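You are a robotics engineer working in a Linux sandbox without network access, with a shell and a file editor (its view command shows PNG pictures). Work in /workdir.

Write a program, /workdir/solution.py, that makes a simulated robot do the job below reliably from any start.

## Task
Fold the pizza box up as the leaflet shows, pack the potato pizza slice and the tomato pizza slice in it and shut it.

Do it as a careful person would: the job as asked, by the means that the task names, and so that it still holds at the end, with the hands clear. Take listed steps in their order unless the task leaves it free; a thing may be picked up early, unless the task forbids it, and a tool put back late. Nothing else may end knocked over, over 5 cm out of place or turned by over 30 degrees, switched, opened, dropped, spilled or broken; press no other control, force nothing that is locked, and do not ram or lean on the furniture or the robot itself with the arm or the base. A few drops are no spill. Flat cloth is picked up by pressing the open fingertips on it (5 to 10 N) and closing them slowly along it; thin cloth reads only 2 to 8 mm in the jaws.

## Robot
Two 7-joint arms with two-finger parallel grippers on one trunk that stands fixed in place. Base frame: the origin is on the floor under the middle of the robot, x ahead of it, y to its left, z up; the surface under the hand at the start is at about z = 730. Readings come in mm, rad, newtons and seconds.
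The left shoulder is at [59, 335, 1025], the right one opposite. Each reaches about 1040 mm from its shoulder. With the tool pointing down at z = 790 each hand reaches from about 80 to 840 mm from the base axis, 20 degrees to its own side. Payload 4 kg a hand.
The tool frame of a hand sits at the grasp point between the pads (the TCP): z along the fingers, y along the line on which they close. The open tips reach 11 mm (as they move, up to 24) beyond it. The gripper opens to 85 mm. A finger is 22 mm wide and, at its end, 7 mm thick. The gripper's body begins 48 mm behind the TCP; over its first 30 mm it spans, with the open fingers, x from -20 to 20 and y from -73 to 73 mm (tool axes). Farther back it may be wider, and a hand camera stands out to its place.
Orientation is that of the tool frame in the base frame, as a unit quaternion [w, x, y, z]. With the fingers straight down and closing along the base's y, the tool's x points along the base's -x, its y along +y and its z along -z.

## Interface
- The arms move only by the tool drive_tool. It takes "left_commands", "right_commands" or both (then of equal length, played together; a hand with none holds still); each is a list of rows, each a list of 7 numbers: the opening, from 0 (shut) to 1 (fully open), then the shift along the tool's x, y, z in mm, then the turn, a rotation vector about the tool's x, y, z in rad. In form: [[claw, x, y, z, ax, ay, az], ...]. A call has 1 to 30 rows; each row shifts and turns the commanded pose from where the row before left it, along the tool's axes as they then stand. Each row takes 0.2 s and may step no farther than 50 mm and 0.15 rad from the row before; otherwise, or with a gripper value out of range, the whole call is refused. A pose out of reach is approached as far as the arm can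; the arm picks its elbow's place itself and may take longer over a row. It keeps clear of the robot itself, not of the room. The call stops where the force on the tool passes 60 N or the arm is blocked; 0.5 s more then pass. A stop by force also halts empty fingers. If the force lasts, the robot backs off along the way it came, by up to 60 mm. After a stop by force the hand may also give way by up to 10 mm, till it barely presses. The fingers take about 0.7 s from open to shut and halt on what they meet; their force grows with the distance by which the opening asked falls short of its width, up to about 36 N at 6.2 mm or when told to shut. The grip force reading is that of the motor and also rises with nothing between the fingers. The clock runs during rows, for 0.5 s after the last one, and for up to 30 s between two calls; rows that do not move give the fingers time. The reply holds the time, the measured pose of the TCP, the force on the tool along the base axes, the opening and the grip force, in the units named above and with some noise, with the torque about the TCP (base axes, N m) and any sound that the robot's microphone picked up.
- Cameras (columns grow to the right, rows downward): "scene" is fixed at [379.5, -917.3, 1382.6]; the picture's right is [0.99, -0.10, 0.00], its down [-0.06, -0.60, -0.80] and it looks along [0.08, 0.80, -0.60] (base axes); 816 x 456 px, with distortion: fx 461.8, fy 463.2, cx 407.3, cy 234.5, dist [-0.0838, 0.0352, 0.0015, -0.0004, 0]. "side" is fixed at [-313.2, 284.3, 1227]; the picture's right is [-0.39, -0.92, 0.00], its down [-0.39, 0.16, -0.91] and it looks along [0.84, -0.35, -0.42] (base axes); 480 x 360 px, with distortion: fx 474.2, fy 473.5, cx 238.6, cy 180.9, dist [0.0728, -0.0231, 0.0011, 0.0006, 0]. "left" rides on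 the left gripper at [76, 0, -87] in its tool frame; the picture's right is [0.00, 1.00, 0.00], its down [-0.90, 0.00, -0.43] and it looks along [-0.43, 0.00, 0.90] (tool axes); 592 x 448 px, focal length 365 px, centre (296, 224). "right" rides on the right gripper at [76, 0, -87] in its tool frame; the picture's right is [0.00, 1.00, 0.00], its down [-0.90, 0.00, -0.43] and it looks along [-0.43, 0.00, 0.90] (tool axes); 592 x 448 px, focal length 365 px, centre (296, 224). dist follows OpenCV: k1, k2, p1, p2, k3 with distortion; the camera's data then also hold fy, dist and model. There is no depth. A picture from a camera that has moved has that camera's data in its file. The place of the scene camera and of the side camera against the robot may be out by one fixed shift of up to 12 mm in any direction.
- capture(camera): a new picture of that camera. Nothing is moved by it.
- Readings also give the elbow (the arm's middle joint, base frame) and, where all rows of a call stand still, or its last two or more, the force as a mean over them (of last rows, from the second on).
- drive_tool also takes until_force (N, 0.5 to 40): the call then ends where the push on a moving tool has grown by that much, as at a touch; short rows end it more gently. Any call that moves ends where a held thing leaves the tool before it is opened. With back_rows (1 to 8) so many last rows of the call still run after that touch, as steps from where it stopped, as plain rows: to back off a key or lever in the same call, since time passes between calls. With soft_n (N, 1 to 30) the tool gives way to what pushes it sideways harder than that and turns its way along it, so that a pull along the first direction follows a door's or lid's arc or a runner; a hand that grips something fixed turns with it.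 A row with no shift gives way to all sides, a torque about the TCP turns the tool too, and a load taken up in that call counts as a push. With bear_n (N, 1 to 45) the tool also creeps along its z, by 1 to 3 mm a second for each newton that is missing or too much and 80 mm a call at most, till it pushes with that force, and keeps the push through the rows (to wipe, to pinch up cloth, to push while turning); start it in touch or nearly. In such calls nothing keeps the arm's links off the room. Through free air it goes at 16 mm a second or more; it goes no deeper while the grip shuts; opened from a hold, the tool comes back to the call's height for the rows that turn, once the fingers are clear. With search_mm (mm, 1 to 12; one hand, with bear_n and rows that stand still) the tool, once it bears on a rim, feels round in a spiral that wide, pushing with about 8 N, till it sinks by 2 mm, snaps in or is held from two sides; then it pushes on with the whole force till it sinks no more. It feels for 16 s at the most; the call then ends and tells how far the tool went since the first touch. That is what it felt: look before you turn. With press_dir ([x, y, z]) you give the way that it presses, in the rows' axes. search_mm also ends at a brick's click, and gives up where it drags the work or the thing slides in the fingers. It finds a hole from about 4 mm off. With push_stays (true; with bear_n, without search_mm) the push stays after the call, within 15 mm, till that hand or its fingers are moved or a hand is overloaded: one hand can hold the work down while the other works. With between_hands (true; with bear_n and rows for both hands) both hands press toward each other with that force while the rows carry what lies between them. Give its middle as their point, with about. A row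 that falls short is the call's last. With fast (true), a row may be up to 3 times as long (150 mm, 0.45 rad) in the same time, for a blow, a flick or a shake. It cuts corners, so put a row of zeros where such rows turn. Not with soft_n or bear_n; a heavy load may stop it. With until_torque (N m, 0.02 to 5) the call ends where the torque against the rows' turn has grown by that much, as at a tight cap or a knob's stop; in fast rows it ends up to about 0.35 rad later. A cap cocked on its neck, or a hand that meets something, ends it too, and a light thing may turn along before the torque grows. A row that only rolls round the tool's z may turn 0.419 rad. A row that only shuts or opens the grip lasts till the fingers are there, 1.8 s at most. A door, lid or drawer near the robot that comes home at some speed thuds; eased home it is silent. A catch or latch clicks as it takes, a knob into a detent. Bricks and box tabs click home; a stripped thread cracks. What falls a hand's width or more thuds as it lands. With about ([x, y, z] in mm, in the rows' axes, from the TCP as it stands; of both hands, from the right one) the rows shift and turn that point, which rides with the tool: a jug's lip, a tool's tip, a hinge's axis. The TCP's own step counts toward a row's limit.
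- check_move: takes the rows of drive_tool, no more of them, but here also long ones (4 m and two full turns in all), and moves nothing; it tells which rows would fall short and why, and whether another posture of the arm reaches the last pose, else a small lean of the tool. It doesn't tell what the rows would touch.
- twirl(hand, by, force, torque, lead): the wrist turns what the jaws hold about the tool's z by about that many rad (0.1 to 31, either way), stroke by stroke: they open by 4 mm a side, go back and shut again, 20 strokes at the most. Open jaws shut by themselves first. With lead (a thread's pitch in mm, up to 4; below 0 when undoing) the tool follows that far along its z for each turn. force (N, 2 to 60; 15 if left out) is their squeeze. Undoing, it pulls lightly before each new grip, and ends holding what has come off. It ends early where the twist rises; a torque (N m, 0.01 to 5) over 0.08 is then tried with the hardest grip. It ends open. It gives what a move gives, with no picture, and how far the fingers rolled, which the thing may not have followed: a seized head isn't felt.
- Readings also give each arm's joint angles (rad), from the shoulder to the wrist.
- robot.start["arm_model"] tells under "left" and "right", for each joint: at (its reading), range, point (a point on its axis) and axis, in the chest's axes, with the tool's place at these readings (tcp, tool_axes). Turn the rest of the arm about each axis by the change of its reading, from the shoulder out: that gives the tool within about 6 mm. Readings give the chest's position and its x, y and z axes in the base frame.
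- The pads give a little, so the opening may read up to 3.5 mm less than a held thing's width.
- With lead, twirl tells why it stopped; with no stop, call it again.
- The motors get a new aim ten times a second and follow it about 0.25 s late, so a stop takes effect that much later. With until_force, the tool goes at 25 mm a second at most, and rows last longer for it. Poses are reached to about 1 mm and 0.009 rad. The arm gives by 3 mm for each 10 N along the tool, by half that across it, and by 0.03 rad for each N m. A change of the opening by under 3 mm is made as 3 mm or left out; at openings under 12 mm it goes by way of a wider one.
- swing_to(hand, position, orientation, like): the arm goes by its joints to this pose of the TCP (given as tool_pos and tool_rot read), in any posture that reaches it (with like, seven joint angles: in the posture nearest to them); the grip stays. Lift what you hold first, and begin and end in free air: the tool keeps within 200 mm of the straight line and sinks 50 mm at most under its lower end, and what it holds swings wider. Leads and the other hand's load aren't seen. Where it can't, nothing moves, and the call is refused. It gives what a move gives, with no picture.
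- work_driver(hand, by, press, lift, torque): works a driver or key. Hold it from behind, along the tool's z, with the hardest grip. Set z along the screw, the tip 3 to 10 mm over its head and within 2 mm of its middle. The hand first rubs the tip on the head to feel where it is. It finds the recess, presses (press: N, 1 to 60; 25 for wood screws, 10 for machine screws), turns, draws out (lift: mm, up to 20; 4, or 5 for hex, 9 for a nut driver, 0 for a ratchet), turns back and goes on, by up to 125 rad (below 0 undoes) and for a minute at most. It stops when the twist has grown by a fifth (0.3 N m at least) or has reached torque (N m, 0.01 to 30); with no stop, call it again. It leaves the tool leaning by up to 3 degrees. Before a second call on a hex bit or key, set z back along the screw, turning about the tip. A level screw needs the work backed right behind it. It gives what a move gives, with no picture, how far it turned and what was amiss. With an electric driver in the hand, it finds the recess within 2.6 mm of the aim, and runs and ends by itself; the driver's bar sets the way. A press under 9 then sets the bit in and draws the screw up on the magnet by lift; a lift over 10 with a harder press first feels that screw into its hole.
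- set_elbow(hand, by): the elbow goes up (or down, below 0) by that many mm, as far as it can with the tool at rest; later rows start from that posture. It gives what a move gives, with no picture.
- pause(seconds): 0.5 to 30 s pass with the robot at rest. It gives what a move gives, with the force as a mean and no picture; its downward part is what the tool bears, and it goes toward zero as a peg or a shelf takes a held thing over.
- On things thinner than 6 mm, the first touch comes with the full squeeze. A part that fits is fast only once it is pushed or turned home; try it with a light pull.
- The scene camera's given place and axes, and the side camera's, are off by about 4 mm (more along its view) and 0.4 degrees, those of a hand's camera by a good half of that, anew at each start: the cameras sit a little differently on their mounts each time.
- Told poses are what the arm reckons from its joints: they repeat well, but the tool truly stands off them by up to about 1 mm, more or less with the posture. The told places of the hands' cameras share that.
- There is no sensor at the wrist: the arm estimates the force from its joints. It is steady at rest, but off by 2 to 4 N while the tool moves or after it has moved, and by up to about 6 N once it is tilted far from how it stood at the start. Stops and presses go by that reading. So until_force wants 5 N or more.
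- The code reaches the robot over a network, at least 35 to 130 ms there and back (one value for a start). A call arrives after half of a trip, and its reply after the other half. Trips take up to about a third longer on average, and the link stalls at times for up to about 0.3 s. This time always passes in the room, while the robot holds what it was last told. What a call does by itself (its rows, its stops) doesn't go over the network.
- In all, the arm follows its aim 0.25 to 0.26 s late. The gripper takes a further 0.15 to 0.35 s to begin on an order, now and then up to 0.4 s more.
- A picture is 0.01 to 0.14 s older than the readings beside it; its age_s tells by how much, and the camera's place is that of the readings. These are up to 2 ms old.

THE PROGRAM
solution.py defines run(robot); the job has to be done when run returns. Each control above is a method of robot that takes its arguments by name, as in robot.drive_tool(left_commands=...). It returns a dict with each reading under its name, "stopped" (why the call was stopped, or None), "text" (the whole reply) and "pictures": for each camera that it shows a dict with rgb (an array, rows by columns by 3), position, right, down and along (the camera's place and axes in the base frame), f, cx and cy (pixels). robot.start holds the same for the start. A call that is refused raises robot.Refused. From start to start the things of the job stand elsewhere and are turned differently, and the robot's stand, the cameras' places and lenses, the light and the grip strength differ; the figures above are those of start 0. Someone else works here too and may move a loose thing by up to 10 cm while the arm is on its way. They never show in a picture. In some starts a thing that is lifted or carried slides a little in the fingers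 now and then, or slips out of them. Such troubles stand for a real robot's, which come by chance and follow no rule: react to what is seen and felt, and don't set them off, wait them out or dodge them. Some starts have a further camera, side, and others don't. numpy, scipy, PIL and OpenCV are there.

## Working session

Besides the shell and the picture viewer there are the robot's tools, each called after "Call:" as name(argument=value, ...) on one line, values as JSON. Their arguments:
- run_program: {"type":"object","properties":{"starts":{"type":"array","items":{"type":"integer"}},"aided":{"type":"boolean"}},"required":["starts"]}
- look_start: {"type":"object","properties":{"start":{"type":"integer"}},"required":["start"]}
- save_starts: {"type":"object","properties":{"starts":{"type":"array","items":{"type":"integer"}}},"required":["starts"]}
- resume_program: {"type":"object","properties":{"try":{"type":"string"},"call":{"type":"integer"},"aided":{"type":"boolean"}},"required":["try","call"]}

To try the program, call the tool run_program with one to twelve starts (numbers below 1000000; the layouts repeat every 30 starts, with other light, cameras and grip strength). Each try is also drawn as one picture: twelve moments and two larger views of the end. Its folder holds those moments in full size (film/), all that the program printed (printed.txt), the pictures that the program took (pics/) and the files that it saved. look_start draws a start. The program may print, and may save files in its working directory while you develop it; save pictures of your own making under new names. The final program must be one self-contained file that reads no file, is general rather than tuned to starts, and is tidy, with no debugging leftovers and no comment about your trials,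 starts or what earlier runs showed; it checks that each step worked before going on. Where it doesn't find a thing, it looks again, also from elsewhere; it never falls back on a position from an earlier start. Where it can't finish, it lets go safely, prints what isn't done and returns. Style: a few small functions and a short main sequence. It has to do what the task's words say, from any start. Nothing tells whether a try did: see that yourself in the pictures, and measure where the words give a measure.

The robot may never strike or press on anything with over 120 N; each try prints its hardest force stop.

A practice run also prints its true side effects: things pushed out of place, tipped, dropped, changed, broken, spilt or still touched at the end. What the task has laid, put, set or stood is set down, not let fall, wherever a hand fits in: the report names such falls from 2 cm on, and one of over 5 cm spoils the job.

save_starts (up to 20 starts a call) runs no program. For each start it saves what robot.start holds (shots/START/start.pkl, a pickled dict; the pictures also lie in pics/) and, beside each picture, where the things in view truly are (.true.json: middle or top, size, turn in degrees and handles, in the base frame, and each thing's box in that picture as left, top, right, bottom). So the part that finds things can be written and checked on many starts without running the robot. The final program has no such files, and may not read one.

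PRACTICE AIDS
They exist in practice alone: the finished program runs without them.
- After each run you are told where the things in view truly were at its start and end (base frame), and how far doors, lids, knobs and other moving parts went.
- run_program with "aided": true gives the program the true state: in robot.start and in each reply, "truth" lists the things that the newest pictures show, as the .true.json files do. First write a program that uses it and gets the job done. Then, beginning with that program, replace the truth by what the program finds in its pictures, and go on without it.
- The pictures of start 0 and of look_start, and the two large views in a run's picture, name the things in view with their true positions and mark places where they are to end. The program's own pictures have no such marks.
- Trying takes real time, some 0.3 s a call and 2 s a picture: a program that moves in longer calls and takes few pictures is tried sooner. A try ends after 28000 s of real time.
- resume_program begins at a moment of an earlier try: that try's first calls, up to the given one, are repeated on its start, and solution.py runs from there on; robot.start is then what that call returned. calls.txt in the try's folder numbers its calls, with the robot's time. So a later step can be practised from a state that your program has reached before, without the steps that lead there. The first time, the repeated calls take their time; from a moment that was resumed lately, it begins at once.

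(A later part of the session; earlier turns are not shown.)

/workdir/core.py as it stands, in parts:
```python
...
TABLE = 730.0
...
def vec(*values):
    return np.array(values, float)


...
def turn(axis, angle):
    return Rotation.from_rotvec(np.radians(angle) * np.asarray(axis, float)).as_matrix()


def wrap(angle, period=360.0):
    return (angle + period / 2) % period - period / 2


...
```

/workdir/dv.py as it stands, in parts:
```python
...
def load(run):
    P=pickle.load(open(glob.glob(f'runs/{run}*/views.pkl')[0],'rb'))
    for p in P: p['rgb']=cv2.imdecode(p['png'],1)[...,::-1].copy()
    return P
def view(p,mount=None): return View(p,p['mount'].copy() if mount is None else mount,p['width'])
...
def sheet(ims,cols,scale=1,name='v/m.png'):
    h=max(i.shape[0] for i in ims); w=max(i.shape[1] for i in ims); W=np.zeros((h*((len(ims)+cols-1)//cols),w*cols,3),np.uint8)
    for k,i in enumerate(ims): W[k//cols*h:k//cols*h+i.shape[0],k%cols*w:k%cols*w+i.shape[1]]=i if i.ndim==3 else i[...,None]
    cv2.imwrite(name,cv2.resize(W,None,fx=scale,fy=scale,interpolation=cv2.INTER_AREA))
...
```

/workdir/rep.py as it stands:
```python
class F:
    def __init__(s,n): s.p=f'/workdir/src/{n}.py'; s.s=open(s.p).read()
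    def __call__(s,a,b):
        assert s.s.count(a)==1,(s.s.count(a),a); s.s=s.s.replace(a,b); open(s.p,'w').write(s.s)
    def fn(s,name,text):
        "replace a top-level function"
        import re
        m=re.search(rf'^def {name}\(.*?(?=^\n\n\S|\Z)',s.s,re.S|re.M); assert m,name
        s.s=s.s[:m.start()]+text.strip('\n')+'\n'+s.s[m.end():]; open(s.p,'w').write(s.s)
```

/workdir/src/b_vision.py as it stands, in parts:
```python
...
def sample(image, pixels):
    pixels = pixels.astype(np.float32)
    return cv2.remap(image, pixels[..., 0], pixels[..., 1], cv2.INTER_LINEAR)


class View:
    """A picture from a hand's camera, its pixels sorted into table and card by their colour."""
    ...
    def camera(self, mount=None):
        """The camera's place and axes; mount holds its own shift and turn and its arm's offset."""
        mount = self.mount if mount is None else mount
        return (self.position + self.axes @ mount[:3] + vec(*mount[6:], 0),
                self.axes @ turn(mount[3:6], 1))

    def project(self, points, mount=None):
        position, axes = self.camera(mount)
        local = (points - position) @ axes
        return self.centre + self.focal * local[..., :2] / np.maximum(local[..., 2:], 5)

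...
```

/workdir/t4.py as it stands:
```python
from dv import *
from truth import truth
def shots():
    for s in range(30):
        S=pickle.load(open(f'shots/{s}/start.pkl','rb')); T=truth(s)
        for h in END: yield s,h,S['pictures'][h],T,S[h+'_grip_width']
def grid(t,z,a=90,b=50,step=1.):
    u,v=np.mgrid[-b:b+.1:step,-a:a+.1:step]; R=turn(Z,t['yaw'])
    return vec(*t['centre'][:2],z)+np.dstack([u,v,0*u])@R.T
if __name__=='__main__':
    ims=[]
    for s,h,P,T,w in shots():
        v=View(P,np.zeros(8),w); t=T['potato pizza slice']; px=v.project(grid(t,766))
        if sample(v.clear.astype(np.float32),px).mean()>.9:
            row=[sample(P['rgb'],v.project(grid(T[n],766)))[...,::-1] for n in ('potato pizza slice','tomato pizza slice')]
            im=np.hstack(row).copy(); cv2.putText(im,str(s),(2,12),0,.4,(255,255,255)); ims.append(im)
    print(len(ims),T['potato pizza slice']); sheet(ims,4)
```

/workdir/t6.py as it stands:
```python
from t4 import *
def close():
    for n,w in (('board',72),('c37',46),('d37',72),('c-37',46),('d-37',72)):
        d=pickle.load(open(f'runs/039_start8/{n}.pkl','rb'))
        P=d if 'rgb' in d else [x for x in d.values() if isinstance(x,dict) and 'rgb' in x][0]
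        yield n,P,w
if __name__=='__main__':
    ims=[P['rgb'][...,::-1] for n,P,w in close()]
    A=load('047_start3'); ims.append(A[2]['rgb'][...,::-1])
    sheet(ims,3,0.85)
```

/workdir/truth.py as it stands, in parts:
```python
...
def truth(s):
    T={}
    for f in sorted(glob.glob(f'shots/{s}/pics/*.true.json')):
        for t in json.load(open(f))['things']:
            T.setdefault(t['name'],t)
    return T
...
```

```bash
cd /workdir && for r in 036 037 038 039; do echo == $r; cut -c1-170 runs/${r}_start8/log.txt | grep -v snap | head -40; done; ls runs/039_start8; sed -n 137,175p steps1.py
```

```text
== 036
resumed from /workdir/runs/030_start8/state.pkl
[182.1]  R t(-0,301,122) e(-0,1,2) F(1,0,2) w0.0 |  box=0,0,2 y177 WT=79 IW=100 FW=90 LFE=90 RFE=90 LS=89 RS=89 RBE=85
[185.8]  L t(1,25,11) e(1,-0,-1) F(-0,-3,-1) w0.0 R t(-1,372,5) e(-1,1,0) F(0,0,1) w0.0 |  box=0,0,2 y177 LBE=82
[188.2] load L t(-2,28,9) e(-2,0,19) F(6,-12,28) w0.0 R t(0,365,0) e(0,5,2) F(1,8,5) w0.0 |  box=-2,3,1 y177
[190.8] a22 R t(0,350,81) e(0,5,2) F(0,9,3) w0.0 |  box=-2,3,1 y177 FL=5 BW=6 LID=14
[192.5] a45 R t(0,302,152) e(1,3,2) F(2,5,5) w0.0 |  box=-2,3,1 y177 FL=6 BW=0 LID=44
[194.3] back R t(1,389,90) e(1,-0,0) F(-0,0,1) w0.0 |  box=-2,3,1 y177 FL=1 LID=11
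[197.2] under R t(0,309,43) e(0,-0,0) F(2,1,1) w85.0 |  box=-2,3,1 y177
[199.8] a35 R t(1,279,134) e(1,1,-1) F(2,1,1) w85.0 |  box=-3,4,1 y177 BW=5 LID=27
[202.2] pinch R t(-0,305,101) e(-0,-1,-1) F(2,-3,2) w2.7 |  box=-3,4,1 y177 FL=10 LID=24
[204.7] taut R t(-0,297,120) e(-0,-15,-10) F(1,0,2) w2.7 |  box=-4,8,1 y177 FL=8 BW=8 LID=29 stopped in row 9 (right hand): touch
r0 237.40981326802927
[206.4] a50 R t(0,243,183) e(0,-1,-0) F(0,-0,-1) w3.1 |  box=-3,7,4 y177 tilt1 FL=-2 BW=21 LID=36
[207.8] a65 R t(0,192,215) e(0,-0,-1) F(-1,0,-2) w3.1 |  box=-4,7,4 y177 tilt1 LBE=84 BW=37
[209.1] a80 R t(0,132,233) e(0,-1,-1) F(-1,1,-2) w3.1 |  box=-4,7,4 y177 tilt1 BW=55 RBE=87 LBE=86 LID=31
[210.3] a90 R t(0,91,237) e(0,-0,-2) F(-2,2,-3) w3.1 |  box=-4,6,4 y177 tilt1 BW=67 RBE=88 LBE=88 LID=29
[211.4] a100 R t(1,50,233) e(1,-1,-2) F(-1,1,-2) w3.1 |  box=-4,6,4 y177 tilt1 BW=79 RBE=89 LBE=89 LID=27
[212.4] a106 R t(1,26,227) e(1,-0,-2) F(-0,3,-1) w2.7 |  box=-4,6,4 y177 tilt1 FL=-7 BW=88 LID=24
[213.2] a110 R t(1,10,222) e(1,-0,-2) F(-2,2,-1) w2.7 |  box=-4,6,4 y177 tilt2 FL=-11 BW=90 RBE=90 LBE=90 LID=26
[215.7] hold R t(1,10,222) e(1,-0,-2) F(-2,2,-2) w2.7 |  box=-4,6,4 y177 tilt1
[218.7] open R t(2,31,229) e(2,-1,-1) F(-0,1,1) w80.3 |  box=-4,5,1 y177 FL=-1 BW=75 RBE=88 LBE=88 LID=27
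[219.7] a85 R t(2,71,236) e(2,-1,-1) F(1,-1,1) w80.3 |  box=-4,5,1 y177 BW=67 LID=25
[220.6] a75 R t(2,113,236) e(2,-1,-1) F(0,-1,2) w80.3 |  box=-4,5,1 y177 BW=59 RBE=88 LBE=87 LID=23
[221.6] a65 R t(2,152,229) e(2,-2,-0) F(1,-1,2) w80.3 |  box=-4,5,1 y177 BW=51 LBE=86 LID=20
[222.5] a55 R t(1,192,215) e(1,-1,-1) F(0,-0,2) w80.3 |  box=-4,5,1 y177 BW=43 LBE=85 LID=17
[223.7] off R t(2,232,272) e(2,-1,-0) F(1,0,1) w80.3 |  box=-4,5,1 y177 BW=38 LID=16
ANG LS=89 RS=89 LFE=90 RFE=90 LBE=85 RBE=88 FW=90 WT=79 IW=100 BW=38 LID=16 LW=0 RW=0 FL=-0
[226.0] above R t(-136,263,229) e(19,-6,5) F(1,-1,2) w80.3 da3 |  box=0,0,1 y177 right hand out of reach, approached as far as the arm can: row 5 (row 5: joint 6 at its e
[228.8] pinch R t(-113,209,142) e(0,-0,1) F(3,-1,2) w2.7 |  box=0,0,1 y177
[232.0] t90 R t(-83,184,160) e(-1,-1,1) F(-1,0,0) w3.1 |  box=2,0,2 y178 LW=89
[237.4] top R t(-57,196,153) e(-1,1,2) F(-2,2,3) w3.1 |  box=3,-1,4 y178 tilt2 LW=142 FL=-22 LID=19 BW=35
[241.6] open R t(-84,211,268) e(0,1,2) F(1,0,0) w30.0 |  box=4,0,1 y178 BW=39 FL=-9 LW=80 LID=14
ANG LS=89 RS=89 LFE=90 RFE=90 LBE=85 RBE=87 FW=90 WT=79 IW=100 BW=39 LID=14 LW=80 RW=0 FL=-9
[245.0] above R t(154,270,225) e(-0,1,1) F(1,1,2) w80.3 |  box=4,0,1 y178
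[247.8] pinch R t(113,210,143) e(0,0,2) F(2,0,4) w2.7 |  box=4,0,1 y178 BW=40
[251.2] t90 R t(82,185,161) e(0,1,1) F(3,0,1) w3.1 |  box=2,0,2 y177 RW=90 LID=13
[256.6] top R t(56,196,153) e(-0,0,1) F(3,-1,2) w3.1 |  box=-2,-0,4 y176 tilt1 RW=143 FL=-22 LID=17 BW=36
[260.7] open R t(84,211,268) e(-1,1,1) F(1,1,1) w30.0 |  box=-1,1,1 y177 BW=38 FL=-9 RW=81 LID=12
ANG LS=89 RS=89 LFE=90 RFE=90 LBE=85 RBE=87 FW=90 WT=79 IW=100 BW=38 LID=12 LW=80 RW=81 FL=-9
[263.8] above R t(-1,298,264) e(-1,1,2) F(2,-0,3) w69.8 |  box=-1,1,1 y177
== 037
resumed from /workdir/runs/036_start8/state.pkl
[277.2]  L t(-0,-18,148) e(-0,1,18) F(-1,-2,-0) w0.0 |  box=0,0,1 y177 FL=59 WT=79 IW=100 FW=90 RFE=90 LFE=90 RS=89 LS=89 LID=16 RW=81 RBE=87 LW=80
[278.7]  R t(-1,331,302) e(-1,1,2) F(1,1,0) w0.0 |  box=0,0,1 y177 LBE=85 BW=32
[282.8]  L t(45,-348,160) e(-0,1,1) F(1,-1,-1) w84.6 |  box=0,0,1 y177
{'name': 'potato pizza slice', 'centre': [441.0, 232.0, 754.0], 'size': [52.0, 130.0, 24.0], 'yaw': -17.0, 'tilt': 0, 'foot_top_z': [742.0, 766.0]}
[286.6]  L t(60,-363,15) e(-1,0,-0) F(-0,-1,0) w72.2 |  box=0,0,1 y177
[288.0]  L t(60,-364,15) e(-1,-0,0) F(-1,-1,-1) w58.1 |  box=0,0,1 y177
58 58.1 0.1
[289.4]  L t(60,-363,15) e(-1,-0,0) F(-0,-0,-0) w55.0 |  box=0,0,1 y177
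55 55.0 0.1
[290.7]  L t(60,-363,15) e(-1,-0,-0) F(-0,-0,-0) w51.9 |  box=0,0,1 y177
52 51.9 0.0
[292.1]  L t(60,-363,15) e(-1,0,0) F(-0,0,0) w48.4 |  box=0,0,1 y177
49 48.4 1.2
[295.3]  L t(60,-363,60) e(-1,0,0) F(-1,-1,-1) w48.0 |  box=0,0,1 y177
[0.5, -0.2, 0.4] [0.9, 1.3, -1.3] {'name': 'potato pizza slice', 'centre': [442.0, 232.0, 799.0], 'size': [52.0, 130.0, 24.0], 'yaw': -17.0, 'tilt': 0, 'foot_top_z': [786
== 038
== 039
resumed from /workdir/runs/036_start8/state.pkl
[277.2]  L t(-0,-19,129) e(-0,1,-1) F(-0,-2,-0) w0.0 |  box=0,0,1 y177 FL=59 WT=79 IW=100 FW=90 RS=89 LS=89 RBE=87 LBE=85 LID=16 RW=81 LW=80 BW=32
[278.6]  R t(-1,330,300) e(-1,1,-0) F(1,-0,1) w0.0 |  box=0,0,1 y177
[282.6]  L t(46,-349,160) e(1,0,1) F(0,0,1) w84.6 |  box=0,0,1 y177
[286.6]  L t(62,-363,20) e(1,0,1) F(-1,-2,0) w72.2 |  box=0,0,1 y177
[287.9]  L t(62,-363,21) e(1,0,2) F(-1,-1,-0) w45.6 |  box=0,0,1 y177
3.1
[291.6] carry L t(37,1,31) e(0,1,1) F(-1,-1,-1) w45.6 |  box=0,0,1 y177
[293.1] down L t(37,1,11) e(-0,1,2) F(-1,1,3) w45.6 |  box=0,0,1 y177 stopped in row 3 (left hand): the held thing left the tool
[293.8] down L t(37,1,11) e(0,1,2) F(-0,1,4) w45.6 |  box=0,0,1 y177
[296.3] up L t(37,-0,110) e(-0,-0,0) F(-0,-1,0) w72.5 |  box=1,0,1 y177
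{'name': 'potato pizza slice', 'centre': [445.0, -132.0, 745.0], 'size': [52.0, 130.0, 24.0], 'yaw': -3.0, 'tilt': 0, 'foot_top_z': [733.0, 757.0]}
[299.4]  L t(-25,-338,20) e(-0,-1,1) F(-1,-1,1) w72.5 |  box=1,0,1 y177
[300.7]  L t(-25,-338,20) e(1,-0,0) F(-2,0,1) w47.2 |  box=1,0,1 y177
1.7
[304.1] carry L t(-37,1,32) e(-0,1,2) F(1,0,1) w47.2 |  box=1,0,1 y177
[305.3] down L t(-37,-0,10) e(0,-0,1) F(0,0,1) w47.2 |  box=1,0,1 y177
[307.8] up L t(-37,1,110) e(0,1,0) F(-0,0,0) w72.2 |  box=-2,-0,1 y177
{'name': 'tomato pizza slice', 'centre': [521.0, -136.0, 745.0], 'size': [52.0, 130.0, 24.0], 'yaw': -3.0, 'tilt': 0, 'foot_top_z': [733.0, 757.0]}
[310.3]  L t(1,-103,37) e(1,0,0) F(-1,-2,-0) w40.2 R t(-0,253,138) e(-0,0,0) F(2,1,2) w0.0 |  box=-0,1,1 y177 BW=33
[311.9] (45, 20, 160) R t(-0,201,177) e(-0,-0,-0) F(2,1,1) w0.0 |  box=-0,1,1 y177 LID=19 BW=47
[313.4] (60, 24, 150) R t(0,139,190) e(0,-1,-0) F(1,1,1) w0.0 |  box=-0,1,1 y177 LID=24 BW=61
[314.8] (75, 28, 130) R t(0,81,173) e(0,-1,-0) F(2,1,2) w0.0 |  box=-0,1,1 y177 LID=29 BW=75 RBE=88
[316.1] (85, 35, 100) R t(0,52,135) e(0,-1,0) F(1,-0,2) w0.0 |  box=-0,1,1 y177 LID=32 BW=87 RBE=89 LBE=89
[317.3] (88, 48, 75) R t(0,45,102) e(0,-0,1) F(1,1,5) w0.0 |  box=-0,1,1 y177 LID=44 RW=84 LW=84 BW=90
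[318.2] (90, 60, 60) R t(0,44,80) e(0,-1,1) F(1,-1,5) w0.0 |  box=-0,1,1 y177 LID=61 RW=87 LW=87
[321.7] V R t(-0,66,57) e(-0,-1,0) F(1,0,4) w76.4 |  box=-0,1,1 y177 LID=59
[322.9] V24 R t(-0,64,54) e(-0,-1,1) F(2,0,5) w73.7 |  box=0,0,1 y177 LID=64
[324.6] flap L t(-0,-103,104) e(-0,-0,0) F(-0,-3,-1) w40.2 |  box=0,0,1 y177
[325.5] t70 L t(-0,-99,97) e(-0,-0,0) F(-1,-4,-0) w40.2 |  box=0,0,1 y177 FL=72
[326.5] t85 L t(-0,-93,93) e(-0,-1,1) F(-2,-4,0) w40.2 |  box=0,0,1 y177 FL=84 LID=65
[327.4] t100 L t(-1,-86,89) e(-1,-1,0) F(-1,-4,0) w40.2 |  box=0,0,1 y177 FL=99
[328.2] ph20 L t(-0,-88,78) e(-0,-1,0) F(-1,-3,0) w40.6 R t(0,64,52) e(0,-1,0) F(1,1,4) w73.7 |  box=0,0,1 y177 FL=98 LID=70
[329.0] ph16 L t(-1,-90,67) e(-1,-1,1) F(-2,-3,-0) w40.6 R t(-0,63,51) e(-0,-1,1) F(2,1,3) w73.7 |  box=-0,1,1 y177 FL=96 BW=89 LID=74
[330.2] ph13 L t(-0,-91,59) e(-0,-1,-0) F(-0,-5,-0) w40.2 R t(-0,64,49) e(-0,1,1) F(2,3,4) w70.6 |  box=-0,1,1 y177 FL=94 LID=78
[331.0] ph11 L t(-1,-91,57) e(-1,-1,0) F(-0,-4,1) w40.2 R t(-0,64,48) e(-0,1,1) F(2,2,4) w69.8 |  box=-0,1,1 y177
[333.4] L off L t(-0,-111,111) e(-0,-1,1) F(-1,-2,-2) w40.2 |  box=0,0,1 y177
[334.6] V6 R t(0,62,45) e(0,-1,1) F(2,0,5) w66.3 |  box=0,-1,1 y177 LID=84
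[335.9]  L t(-0,-65,75) e(-1,-0,-0) F(-1,-2,-0) w40.2 |  box=0,-1,1 y177 FL=93 LID=85 LW=88 RW=88
[337.1] press L t(-0,-66,68) e(-0,-1,1) F(-1,-2,1) w40.6 |  box=0,-1,1 y177 FL=92 LID=88
board.pkl
board.png
c-37.pkl
c-37.png
c37.pkl
c37.png
calls.txt
d-37.pkl
d-37.png
d37.pkl
d37.png
film
film.png
l1.pkl
l1.png
l2.pkl
l2.png
log.txt
pics
printed.txt
s0.pkl
s0.png
s1.pkl
s1.png
s2.pkl
s2.png
solution.py
state.pkl
def shut(b):
    b.setbox()
    def pt(bw,ld,s,off=-1.3):
        H,al,n=lidframe(bw,ld); return (H+s*al+off*n)[1:]
    def FR(p,l,w=0): return b.W((0,*p),ori(180,-l),w,(0,-w/2-6.5*(w==0),0))
    def VV(f,r):
        d=A(r)-A(f); return FR(f,np.degrees(np.arctan2(-d[1],d[0])),np.hypot(*d))
    RK=lambda p,w=40: b.W((0,*p),lean(L,25),w,(-11,0,0))
    b.both({L:[RK((-105,110)),RK((-105,42)),RK((-93.5,42))],R_:[FR((330,220),35),FR(pt(32,16,160,-30),35),FR(pt(32,16,160,-8),35)]}); b.sync(L,R_)
    for c in ((45,20,160),(60,24,150),(75,28,130),(85,35,100),(88,48,75),(90,60,60)):
        b.go(R_,[FR(pt(*c),35)],15,tag=str(c))
    f=pt(90,60,60)
    b.go(R_,[FR(f,25),FR(f,25,20),FR(f,25,40),FR(f,25,60),FR(f,25,80),FR(f,35,80),FR(f,44,80),VV(f,(93.5,29))],tag='V')
    b.go(R_,[VV(pt(90,66,60),(93.5,29))],5,tag='V24'); b.snap('scene','s0')
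    def fl(ph,t,r):
        H,al,n=lidframe(90,90-ph); d=180-ph+t
        return (H+173*al)[1:]+r*cs(d)+1.3*cs(d-90)
    b.go(L,[RK((-125,45)),RK((-125,105)),RK(fl(24,55,30))],tag='flap')
    for t in (70,85,100): b.go(L,[RK(fl(24,t,30))],5,tag=f't{t}')
    for ph,r in ((20,30),(16,29),(13,27),(11,24)):
        b.both({L:[RK(fl(ph,100,r))],R_:[VV(pt(90,90-ph,60),(93.5,29))]},15,tag=f'ph{ph}')
    b.snap('scene','s1'); b.snap('left','l1')
    b.go(L,[RK((-100,66)),RK((-100,115))],10,tag='L off')
    b.go(R_,[VV(pt(90,84,60),(93.5,29))],3,tag='V6')
    b.go(L,[RK((-55,115)),RK((-55,80))])
    for z in (72,66,61,56): b.go(L,[RK((-55,z))],3,tag='press')
    b.go(R_,[FR((32,75),25,80),FR((50,150),25,80)],15,tag='R off')
    b.go(L,[RK((-55,66)),RK((-55,130))],8,tag='L off'); b.r.pause(seconds=5)
    b.snap('scene','s2'); b.snap('left','l2'); allang(b)
```

```bash
cd /workdir && python3 - <<'E'
from rep import F
f=F('b_vision')
f("""        beside = np.maximum(0, np.abs(columns - self.centre[0]) - 42 - 1.6 * opening)
        self.clear = rows < self.centre[1] + 0.085 * self.focal + 0.6 * beside
""","""        across = np.abs(columns - self.centre[0])
        beside = np.maximum(0, across - 42 - 1.6 * opening)
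        self.clear = ((rows < self.centre[1] + 0.085 * self.focal + 0.6 * beside)
                      | (across < 1.2 * opening - 10))
""")
E
cat > src/e_slices.py <<'E'


# ---------------------------------------------------------------- the slices

SLICE = vec(130, 52)
SLICE_HEIGHT = 24.0
FINE = 2.0


def topping(view, kind, points):
    """Which of a grid's points show this topping, and which of them the view shows at all."""
    pixels = view.project(points)
    clear, red = sample(view.clear.astype(np.float32), pixels), sample(view.red, pixels)
    if kind == "tomato":
        shown = red > 2.0
    else:
        shown = (sample(view.contrast, pixels) > 0.6) & (sample(view.table, pixels) < 0.1)
        shown &= (red > 0.3) & (red < 1.33)
        shown &= cv2.dilate((red > 2.0).astype(np.uint8), np.ones((9, 9))) == 0
    shown = cv2.morphologyEx(shown.astype(np.float32), cv2.MORPH_CLOSE, np.ones((5, 5)))
    return clear * shown, clear


def slice_stencil(yaw):
    """Weights that take the mean over a slice's top, and over a band round it."""
    offsets = np.moveaxis(np.mgrid[-40:41, -40:41], 0, -1) * FINE
    beyond = (np.abs(offsets @ turn(Z, yaw)[:2, :2]) - SLICE / 2).max(axis=2)
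    inside, near = np.clip(0.5 - beyond / FINE, 0, 1), np.clip(0.5 - (beyond - 10) / FINE, 0, 1)
    return inside / inside.sum() - (near - inside) / (near - inside).sum()


def find_slice(kind, views, middle, radius, tops):
    """The slice near middle as (x, y, height of its top, heading), or None."""
    offsets = np.moveaxis(np.mgrid[-radius:radius:FINE, -radius:radius:FINE], 0, -1)
    best = (0.0, None)
    for top in tops:
        points = np.dstack([offsets + middle, np.full(offsets.shape[:2], TABLE + top)])
        shown, clear = np.sum([topping(view, kind, points) for view in views], axis=0)
        for yaw in range(0, 180, 3):
            score = cv2.filter2D(shown / np.maximum(clear, 1), -1, slice_stencil(yaw))
            cell = np.unravel_index(score.argmax(), score.shape)
            if score[cell] > best[0]:
                best = (score[cell], vec(*points[cell][:2], top, yaw))
    return best
E
./build final; cat > t7.py <<'E'
from t6 import *
import time
def err(f,t):
    if f[1] is None: return 'none'
    a=t['yaw']+90; d=(f[1][:2]-t['centre'][:2])@turn(Z,a)[:2,:2]
    return f"{f[0]:.2f} al{d[0]:4.0f} ac{d[1]:4.0f} z{f[1][2]:.0f} yaw{wrap(f[1][3]-a,180):3.0f}"
N={'potato':'potato pizza slice','tomato':'tomato pizza slice'}
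def tmap(kind,V,m,rad,top):
    o=np.moveaxis(np.mgrid[-rad:rad:FINE,-rad:rad:FINE],0,-1); p=np.dstack([o+m,np.full(o.shape[:2],TABLE+top)])
    s,c=np.sum([topping(v,kind,p) for v in V],axis=0); return (s/np.maximum(c,1)*255).astype(np.uint8)[::-1,::-1]
if __name__=='__main__':
    ims=[]
    for r in ('047_start11','047_start3','047_start20','047_start25','044_start12','042_start14'):
        A=load(r); V=[View(p,np.zeros(8),0) for p in A[:8]]; T=A[7]['truth']; t0=time.time()
        print(r,[err(find_slice(k,V,vec(500,0),600,(36,)),T[N[k]]) for k in N],round(time.time()-t0,1))
        ims+=[tmap(k,V,vec(500,0),600,36)[100:500] for k in N]
    sheet(ims,4,0.65,'v/m2.png'); ims=[]
    for n,P,w in close():
        V=[View(P,np.zeros(8),w)]; T=dict(truth(8)); m=vec(483,217); tops=(24,36)
        if n!='board':
            m=vec(483,-130); T[N['potato']]=dict(centre=[445,-132],yaw=-3); T[N['tomato']]=dict(centre=[521,-136],yaw=-3); tops=(26,36,48)
        print(n,[err(find_slice(k,V,m,200,tops),T[N[k]]) for k in N])
        ims+=[tmap(k,V,m,200,tops[0]) for k in N]
    sheet(ims,6,1.2)
E
python3 t7.py
```

```text
1017 core.py
047_start11 ['0.65 al 125 ac-440 z36 yaw 20', '0.55 al  -4 ac   1 z36 yaw  1'] 2.6
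047_start3 ['0.56 al -12 ac   7 z36 yaw -5', '0.47 al   5 ac  -0 z36 yaw  0'] 2.8
047_start20 ['0.49 al-216 ac-404 z36 yaw-34', '0.52 al  -3 ac  -1 z36 yaw  1'] 3.1
047_start25 ['0.50 al  10 ac   9 z36 yaw -3', '0.51 al  -5 ac   1 z36 yaw -1'] 3.0
044_start12 ['0.65 al 220 ac-201 z36 yaw 81', '0.44 al   5 ac  -1 z36 yaw -1'] 2.9
042_start14 ['0.65 al -10 ac   4 z36 yaw -3', '0.47 al   3 ac  -4 z36 yaw -1'] 2.5
board ['0.55 al  -8 ac   2 z36 yaw -4', '0.52 al   4 ac  -2 z24 yaw  1']
c37 ['0.46 al  29 ac  18 z36 yaw 30', 'none']
d37 ['0.58 al  24 ac  39 z26 yaw  0', 'none']
c-37 ['0.48 al  30 ac  -6 z26 yaw-18', '0.34 al  -8 ac   4 z36 yaw  0']
d-37 ['0.45 al   5 ac -18 z26 yaw  3', '0.45 al   8 ac   0 z26 yaw  0']
```

View /workdir/v/m2.png

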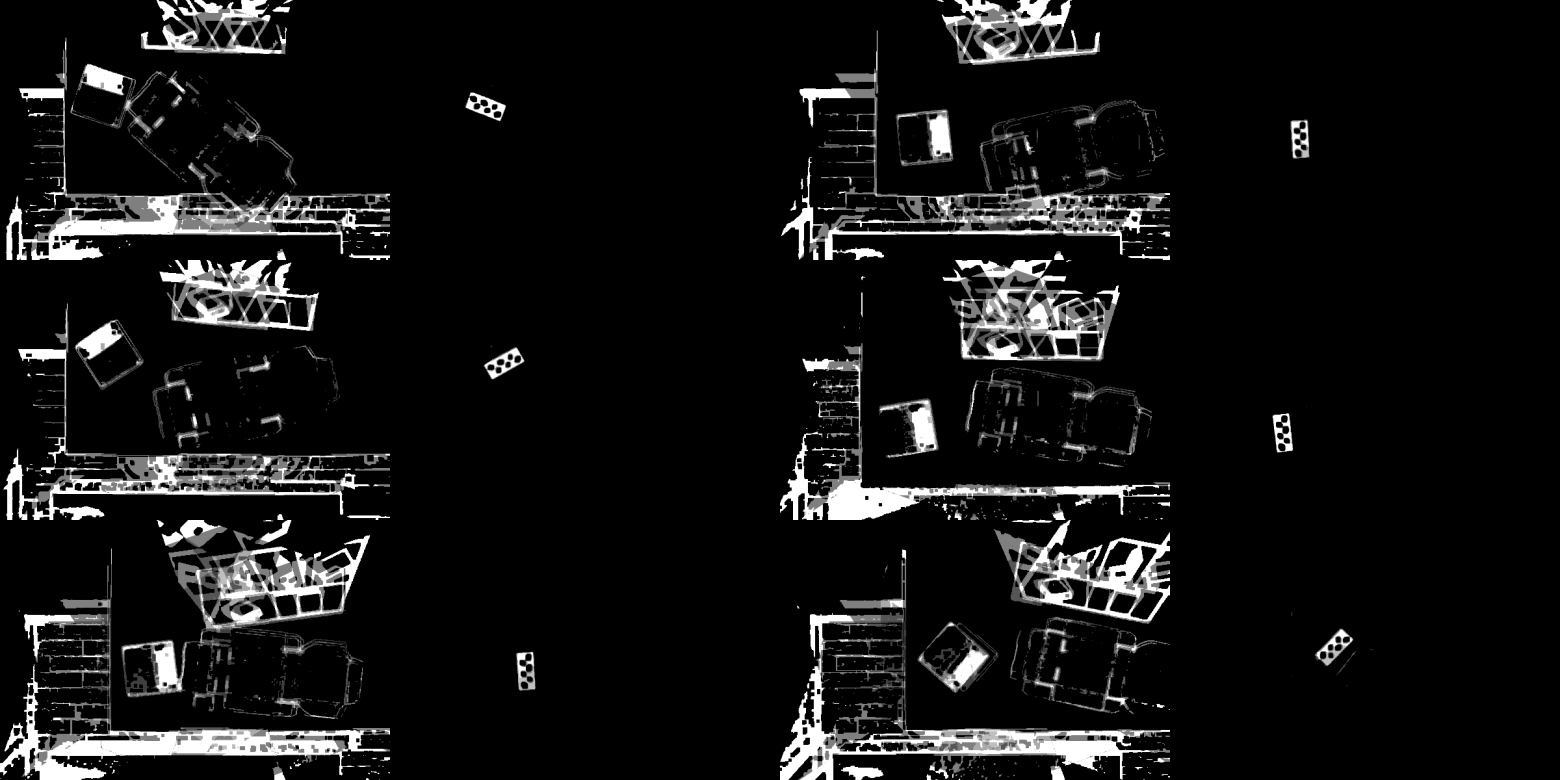

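View /workdir/v/m.png

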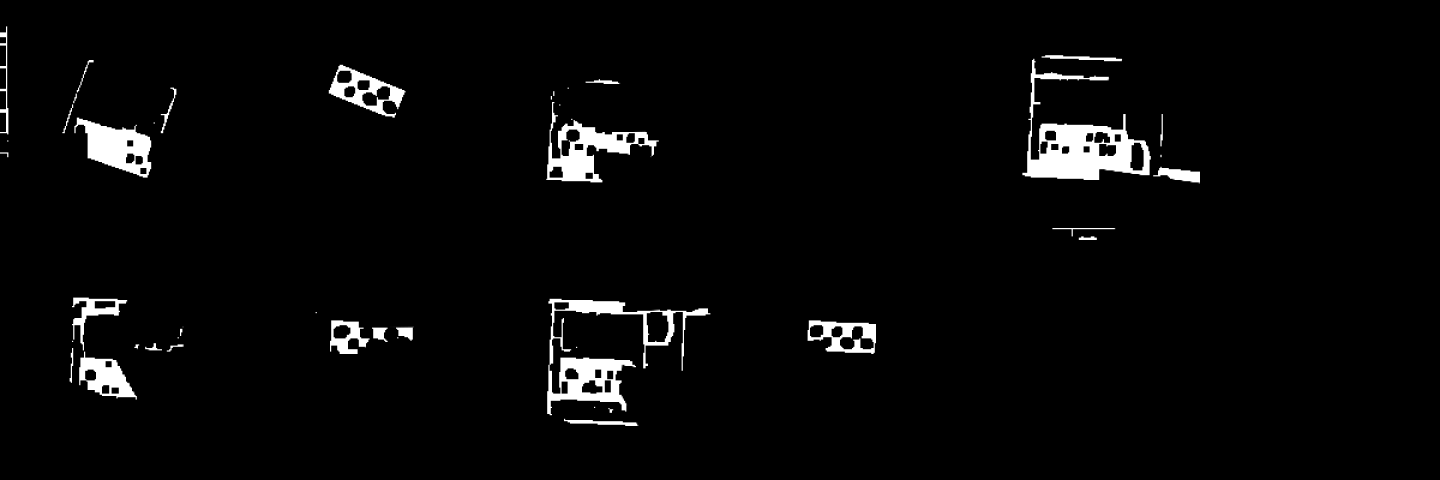

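```bash
cd /workdir && python3 - <<'E'
from rep import F
f=F('b_vision')
f("""        self.contrast = cv2""","""        self.shade = np.log(rgb[..., 2] + 10)
        self.contrast = cv2""")
E
cat > src/e_slices.py <<'E'


# ---------------------------------------------------------------- seeing the slices

SLICE = vec(130, 52)
FINE = 2.0
PATCH = 80.0


def grid(middle, top, radius, heading=0.0):
    """A square grid of base-frame points at this height over the table."""
    steps = np.arange(-radius, radius + 1, FINE)
    offsets = np.dstack(np.meshgrid(steps, steps, [0.0], indexing="ij"))
    return vec(*middle, TABLE + top) + offsets @ turn(Z, heading).T


def slice_shape(margin):
    return (np.abs(grid((0, 0), 0, PATCH)[..., :2]) <= SLICE / 2 + margin).all(axis=2)


def sauce(view, points):
    return sample((view.red > 2.0).astype(np.float32), view.project(points))


def potato(view, points):
    """One for the potato's colour, minus one for the board's and the table's."""
    pale = (view.red > 0.3) & (view.red < 1.3) & (view.blue < 0)
    return sample(pale - (view.red > 1.35).astype(np.float32) - view.table, view.project(points))


def detail(view, points):
    """The fine pattern of light and dark, whatever the light."""
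    scale = view.focal / (view.camera()[0][2] - points[0, 0, 2])
    shade = sample(cv2.GaussianBlur(view.shade, (0, 0), scale), view.project(points))
    return np.tanh((shade - cv2.GaussianBlur(shade, (0, 0), 2.5)) / 0.06)


def from_above(views, feature, points):
    clear = [sample(view.clear.astype(np.float32), view.project(points)) for view in views]
    return (sum(part * feature(view, points) for part, view in zip(clear, views))
            / np.maximum(sum(clear), 1))


def match(views, feature, stencil, middle, radius, tops):
    """The best score of a stencil near middle, and its place as (x, y, top, heading)."""
    best = (-np.inf, None)
    pivot = (PATCH / FINE,) * 2
    for top in tops:
        points = grid(middle, top, radius)
        image = from_above(views, feature, points)
        for heading in range(0, 360, 3):
            turned = cv2.warpAffine(stencil, cv2.getRotationMatrix2D(pivot, heading, 1), stencil.shape)
            score = cv2.filter2D(image, -1, turned, borderType=cv2.BORDER_CONSTANT)
            cell = np.unravel_index(score.argmax(), score.shape)
            if score[cell] > best[0]:
                best = (score[cell], vec(*points[cell][:2], top, heading))
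    return best


def learn(views, feature, middle, radius):
    top, band = slice_shape(0), slice_shape(10) & ~slice_shape(0)
    stencil = top / top.sum() - band / band.sum()
    score, place = match(views, feature, stencil, middle, radius, (36,))
    view = max(views, key=lambda view: match([view], feature, stencil, place[:2], 90, (36,))[0])
    score, own = match([view], feature, stencil, place[:2], 90, (36,))
    look = from_above([view], detail, grid(own[:2], own[2], PATCH, own[3])) * slice_shape(-1)
    return score, own, look / np.sum(look ** 2)
E
./build final; cat > t7.py <<'E'
from t6 import *
import time
def err(f,t):
    if f[1] is None: return 'none'
    a=t['yaw']+90; d=(f[1][:2]-t['centre'][:2])@turn(Z,a)[:2,:2]
    return f"{f[0]:.2f} al{d[0]:4.0f} ac{d[1]:4.0f} z{f[1][2]:.0f} yaw{wrap(f[1][3]-a,180):3.0f}"
N={'potato':'potato pizza slice','tomato':'tomato pizza slice'}
if __name__=='__main__':
    ims=[]; LK=[]
    for r in ('047_start11','047_start3','047_start20','047_start25','044_start12','042_start14'):
        A=load(r); V=[View(p,np.zeros(8),0) for p in A[:8]]; T=A[7]['truth']; t0=time.time()
        to=learn(V,sauce,vec(500,0),600); po=learn(V,potato,to[1][:2],220); LK.append((po[2],to[2]))
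        print(r,err(po,T[N['potato']]),'|',err(to,T[N['tomato']]),round(time.time()-t0,1))
        print('    all views',[err(match(V,detail,l,vec(500,0),600,(36,)),T[N[k]]) for k,l in zip(N,LK[-1])])
        print('    other look',[err(match(V,detail,l,vec(500,0),600,(36,)),T[N[k]]) for k,l in zip(N,LK[0])])
        ims+=[(128+l/np.abs(l).max()*127).astype(np.uint8) for l in LK[-1]]
    sheet(ims,6,3,'v/m2.png'); ims=[]
    for n,P,w in close():
        V=[View(P,np.zeros(8),w)]; T=dict(truth(8)); m=vec(483,217); tops=(24,36)
        if n!='board':
            m=vec(483,-130); T[N['potato']]=dict(centre=[445,-132],yaw=-3); T[N['tomato']]=dict(centre=[521,-136],yaw=-3); tops=(26,36,48)
        for lk in LK[0],LK[4]: print(n,[err(match(V,detail,l,m,200,tops),T[N[k]]) for k,l in zip(N,lk)])
E
python3 t7.py
```

```text
1041 core.py
047_start11 1.27 al  -6 ac  -5 z36 yaw  2 | 0.53 al   3 ac   1 z36 yaw  1 7.9
    all views ['0.75 al  -6 ac  -5 z36 yaw  2', '0.78 al   3 ac   1 z36 yaw  1']
    other look ['0.75 al  -6 ac  -5 z36 yaw  2', '0.78 al   3 ac   1 z36 yaw  1']
047_start3 1.36 al  12 ac   3 z36 yaw -2 | 0.51 al  -3 ac  -2 z36 yaw  0 6.9
    all views ['0.76 al  14 ac   3 z36 yaw -2', '0.66 al  -1 ac  -2 z36 yaw  0']
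    other look ['0.43 al  -4 ac  -5 z36 yaw  1', '0.57 al   5 ac   2 z36 yaw  0']
047_start20 1.04 al  -9 ac   6 z36 yaw -1 | 0.52 al  -6 ac   1 z36 yaw  1 7.0
    all views ['0.67 al  -9 ac   6 z36 yaw -1', '0.68 al  -7 ac  -1 z36 yaw  1']
    other look ['0.50 al  -4 ac  -7 z36 yaw  2', '0.66 al   4 ac  -0 z36 yaw  1']
047_start25 1.29 al  10 ac   7 z36 yaw  0 | 0.49 al  -5 ac   1 z36 yaw -1 5.0
    all views ['0.80 al  10 ac   7 z36 yaw  0', '0.77 al  -5 ac   1 z36 yaw -1']
    other look ['0.50 al  -3 ac  -4 z36 yaw  0', '0.68 al   5 ac   1 z36 yaw -1']
044_start12 1.21 al -10 ac   6 z36 yaw -3 | 0.51 al   3 ac  -1 z36 yaw -1 5.5
    all views ['0.72 al  -8 ac   5 z36 yaw -3', '0.69 al   5 ac  -1 z36 yaw -1']
    other look ['0.45 al  -4 ac  -3 z36 yaw  0', '0.55 al   5 ac   1 z36 yaw -1']
042_start14 1.45 al -10 ac   1 z36 yaw  0 | 0.54 al   3 ac  -4 z36 yaw -1 5.5
    all views ['0.56 al -11 ac  -0 z36 yaw  0', '0.60 al   3 ac  -4 z36 yaw -1']
    other look ['0.41 al  -4 ac  -7 z36 yaw  3', '0.48 al   5 ac   1 z36 yaw -1']
board ['0.55 al  -2 ac  -5 z36 yaw  2', '0.76 al   9 ac   1 z24 yaw  1']
board ['0.62 al  -7 ac   6 z24 yaw -4', '0.72 al   8 ac  -0 z36 yaw  1']
c37 ['0.37 al -10 ac  -5 z36 yaw  3', '0.20 al  50 ac 115 z26 yaw-45']
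c37 ['0.29 al  63 ac  13 z36 yaw -3', '0.21 al  51 ac  57 z48 yaw-57']
d37 ['0.58 al  -4 ac  -4 z26 yaw  3', '0.27 al -30 ac  73 z26 yaw-42']
d37 ['0.46 al -10 ac   5 z26 yaw -3', '0.29 al -32 ac  72 z26 yaw-42']
c-37 ['0.32 al  -4 ac  -4 z26 yaw  3', '0.37 al  -0 ac   4 z36 yaw  0']
c-37 ['0.32 al  -8 ac   6 z26 yaw -3', '0.45 al  -2 ac   2 z36 yaw  0']
d-37 ['0.46 al  -4 ac  -6 z26 yaw  3', '0.62 al   6 ac   2 z26 yaw  0']
d-37 ['0.42 al  26 ac  -3 z48 yaw -3', '0.79 al   6 ac   0 z26 yaw  0']
```

View /workdir/v/m2.png

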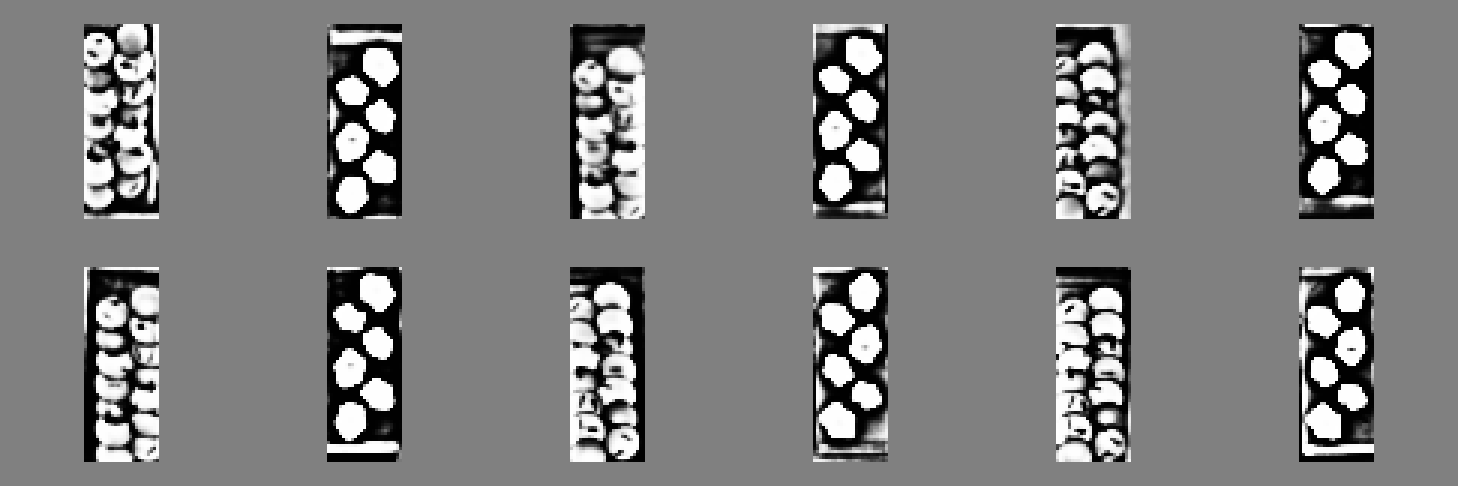

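```bash
cd /workdir && cat > t8.py <<'E'
from t7 import *
import core
def mk(p,w):
    v=View(p,np.zeros(8),w); v.rgb=cv2.GaussianBlur(p['rgb'].astype(np.float32),(0,0),.8)+1; return v
def f1(v,pts): return sample(np.log(v.rgb[...,1])-v.table-(v.blue>0.05).astype(np.float32),v.project(pts))
def f2(v,pts):
    g=v.rgb[...,1]; pale=(v.red>0.3)&(v.red<1.3)&(v.blue<0)&(g>0.65*cv2.dilate(g,np.ones((25,25))))
    return sample(pale.astype(np.float32),v.project(pts))
def f3(v,pts):
    px=v.project(pts); g=sample(v.rgb[...,1],px); warm=sample(((v.red>0.3)&(v.red<1.4)&(v.blue<0.1)).astype(np.float32),px)
    return warm*np.clip((g/cv2.dilate(g,np.ones((15,15)))-0.4)/0.3,0,1)
top,band=slice_shape(0),slice_shape(10)&~slice_shape(0); st=top/top.sum()-band/band.sum()
S=[]
for r in ('047_start11','047_start3','047_start20','047_start25','044_start12','042_start14'):
    A=load(r); S.append((r,[mk(p,0) for p in A[:8]],A[7]['truth']))
for s,h,P,T,w in shots():
    v=mk(P,w)
    if sample(v.clear.astype(np.float32),v.project(grid_(T['potato pizza slice'],766))).mean()>.9: S.append((f's{s}',[v],T))
n,P,w=next(close()); S.append((n,[mk(P,w)],truth(8)))
ims=[]
for r,V,T in S:
    m=T[N['tomato']]['centre'][:2]
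    print(r.ljust(12),*[err(match(V,f,st,m,220,(36,)),T[N['potato']])+' |' for f in (f1,f2,f3)])
    ims.append((from_above(V,f3,grid(m,36,220))*255).astype(np.uint8))
sheet(ims,7,1)
E
sed -i 's/^def grid(/def grid_(/; s/grid(t,766)/grid_(t,766)/; s/grid(T\[n\]/grid_(T[n]/' t4.py; python3 t8.py
```

```text
047_start11  2.77 al-208 ac  50 z36 yaw 17 | 0.65 al  -2 ac  -2 z36 yaw  2 | none |
047_start3   2.49 al 168 ac-271 z36 yaw 82 | 0.68 al   2 ac   1 z36 yaw  4 | none |
047_start20  2.72 al  72 ac-328 z36 yaw 56 | 0.59 al   3 ac  -4 z36 yaw  2 | none |
047_start25  2.42 al 108 ac-312 z36 yaw-12 | 0.68 al   3 ac   0 z36 yaw  3 | none |
044_start12  2.47 al 122 ac-306 z36 yaw -9 | 0.61 al   2 ac   1 z36 yaw  0 | none |
042_start14  2.43 al  -2 ac-339 z36 yaw 39 | 0.63 al  -4 ac  -0 z36 yaw -3 | none |
s1           2.71 al-108 ac-264 z36 yaw-13 | 0.60 al-108 ac-264 z36 yaw-13 | none |
s2           2.37 al 188 ac-162 z36 yaw-61 | 0.64 al   4 ac   1 z36 yaw  5 | none |
s3           2.21 al  97 ac-257 z36 yaw 82 | 0.69 al   4 ac  -2 z36 yaw  4 | none |
s5           2.40 al -24 ac 158 z36 yaw-34 | 0.55 al-238 ac -92 z36 yaw 56 | none |
s10          2.51 al 206 ac -39 z36 yaw-51 | 0.68 al  -1 ac  -3 z36 yaw  0 | none |
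s13          2.19 al-193 ac  70 z36 yaw 11 | 0.61 al   3 ac  -4 z36 yaw -1 | none |
s14          2.18 al -52 ac 120 z36 yaw 39 | 0.56 al   3 ac  -5 z36 yaw  0 | none |
s16          2.27 al-209 ac -54 z36 yaw-78 | 0.64 al   2 ac  -1 z36 yaw  0 | none |
s17          2.65 al 191 ac-129 z36 yaw 68 | 0.60 al  -0 ac   2 z36 yaw -1 | none |
s18          2.31 al -80 ac  89 z36 yaw 28 | 0.60 al  -6 ac  -3 z36 yaw -2 | none |
s19          2.47 al  76 ac  57 z36 yaw-40 | 0.70 al  81 ac  65 z36 yaw-31 | none |
s20          2.47 al  66 ac-240 z36 yaw 38 | 0.65 al  74 ac-236 z36 yaw 35 | none |
s21          2.54 al-227 ac-151 z36 yaw 72 | 0.71 al  -5 ac  -0 z36 yaw  0 | none |
s23          2.33 al 142 ac-156 z36 yaw 27 | 0.60 al 146 ac-155 z36 yaw 27 | none |
s24          2.61 al-195 ac-162 z36 yaw-87 | 0.63 al  -1 ac  -6 z36 yaw -3 | none |
s28          2.35 al-166 ac  45 z36 yaw 74 | 0.67 al  -4 ac   2 z36 yaw  2 | none |
s29          2.57 al -33 ac 141 z36 yaw 41 | 0.59 al  -3 ac  -5 z36 yaw -1 | none |
board        2.49 al 186 ac -74 z36 yaw-73 | 0.41 al  -7 ac   3 z36 yaw -1 | none |/workdir/t8.py:11: RuntimeWarning: invalid value encountered in divide
  return warm*np.clip((g/cv2.dilate(g,np.ones((15,15)))-0.4)/0.3,0,1)
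/workdir/t8.py:24: RuntimeWarning: invalid value encountered in cast
  ims.append((from_above(V,f3,grid(m,36,220))*255).astype(np.uint8))
```

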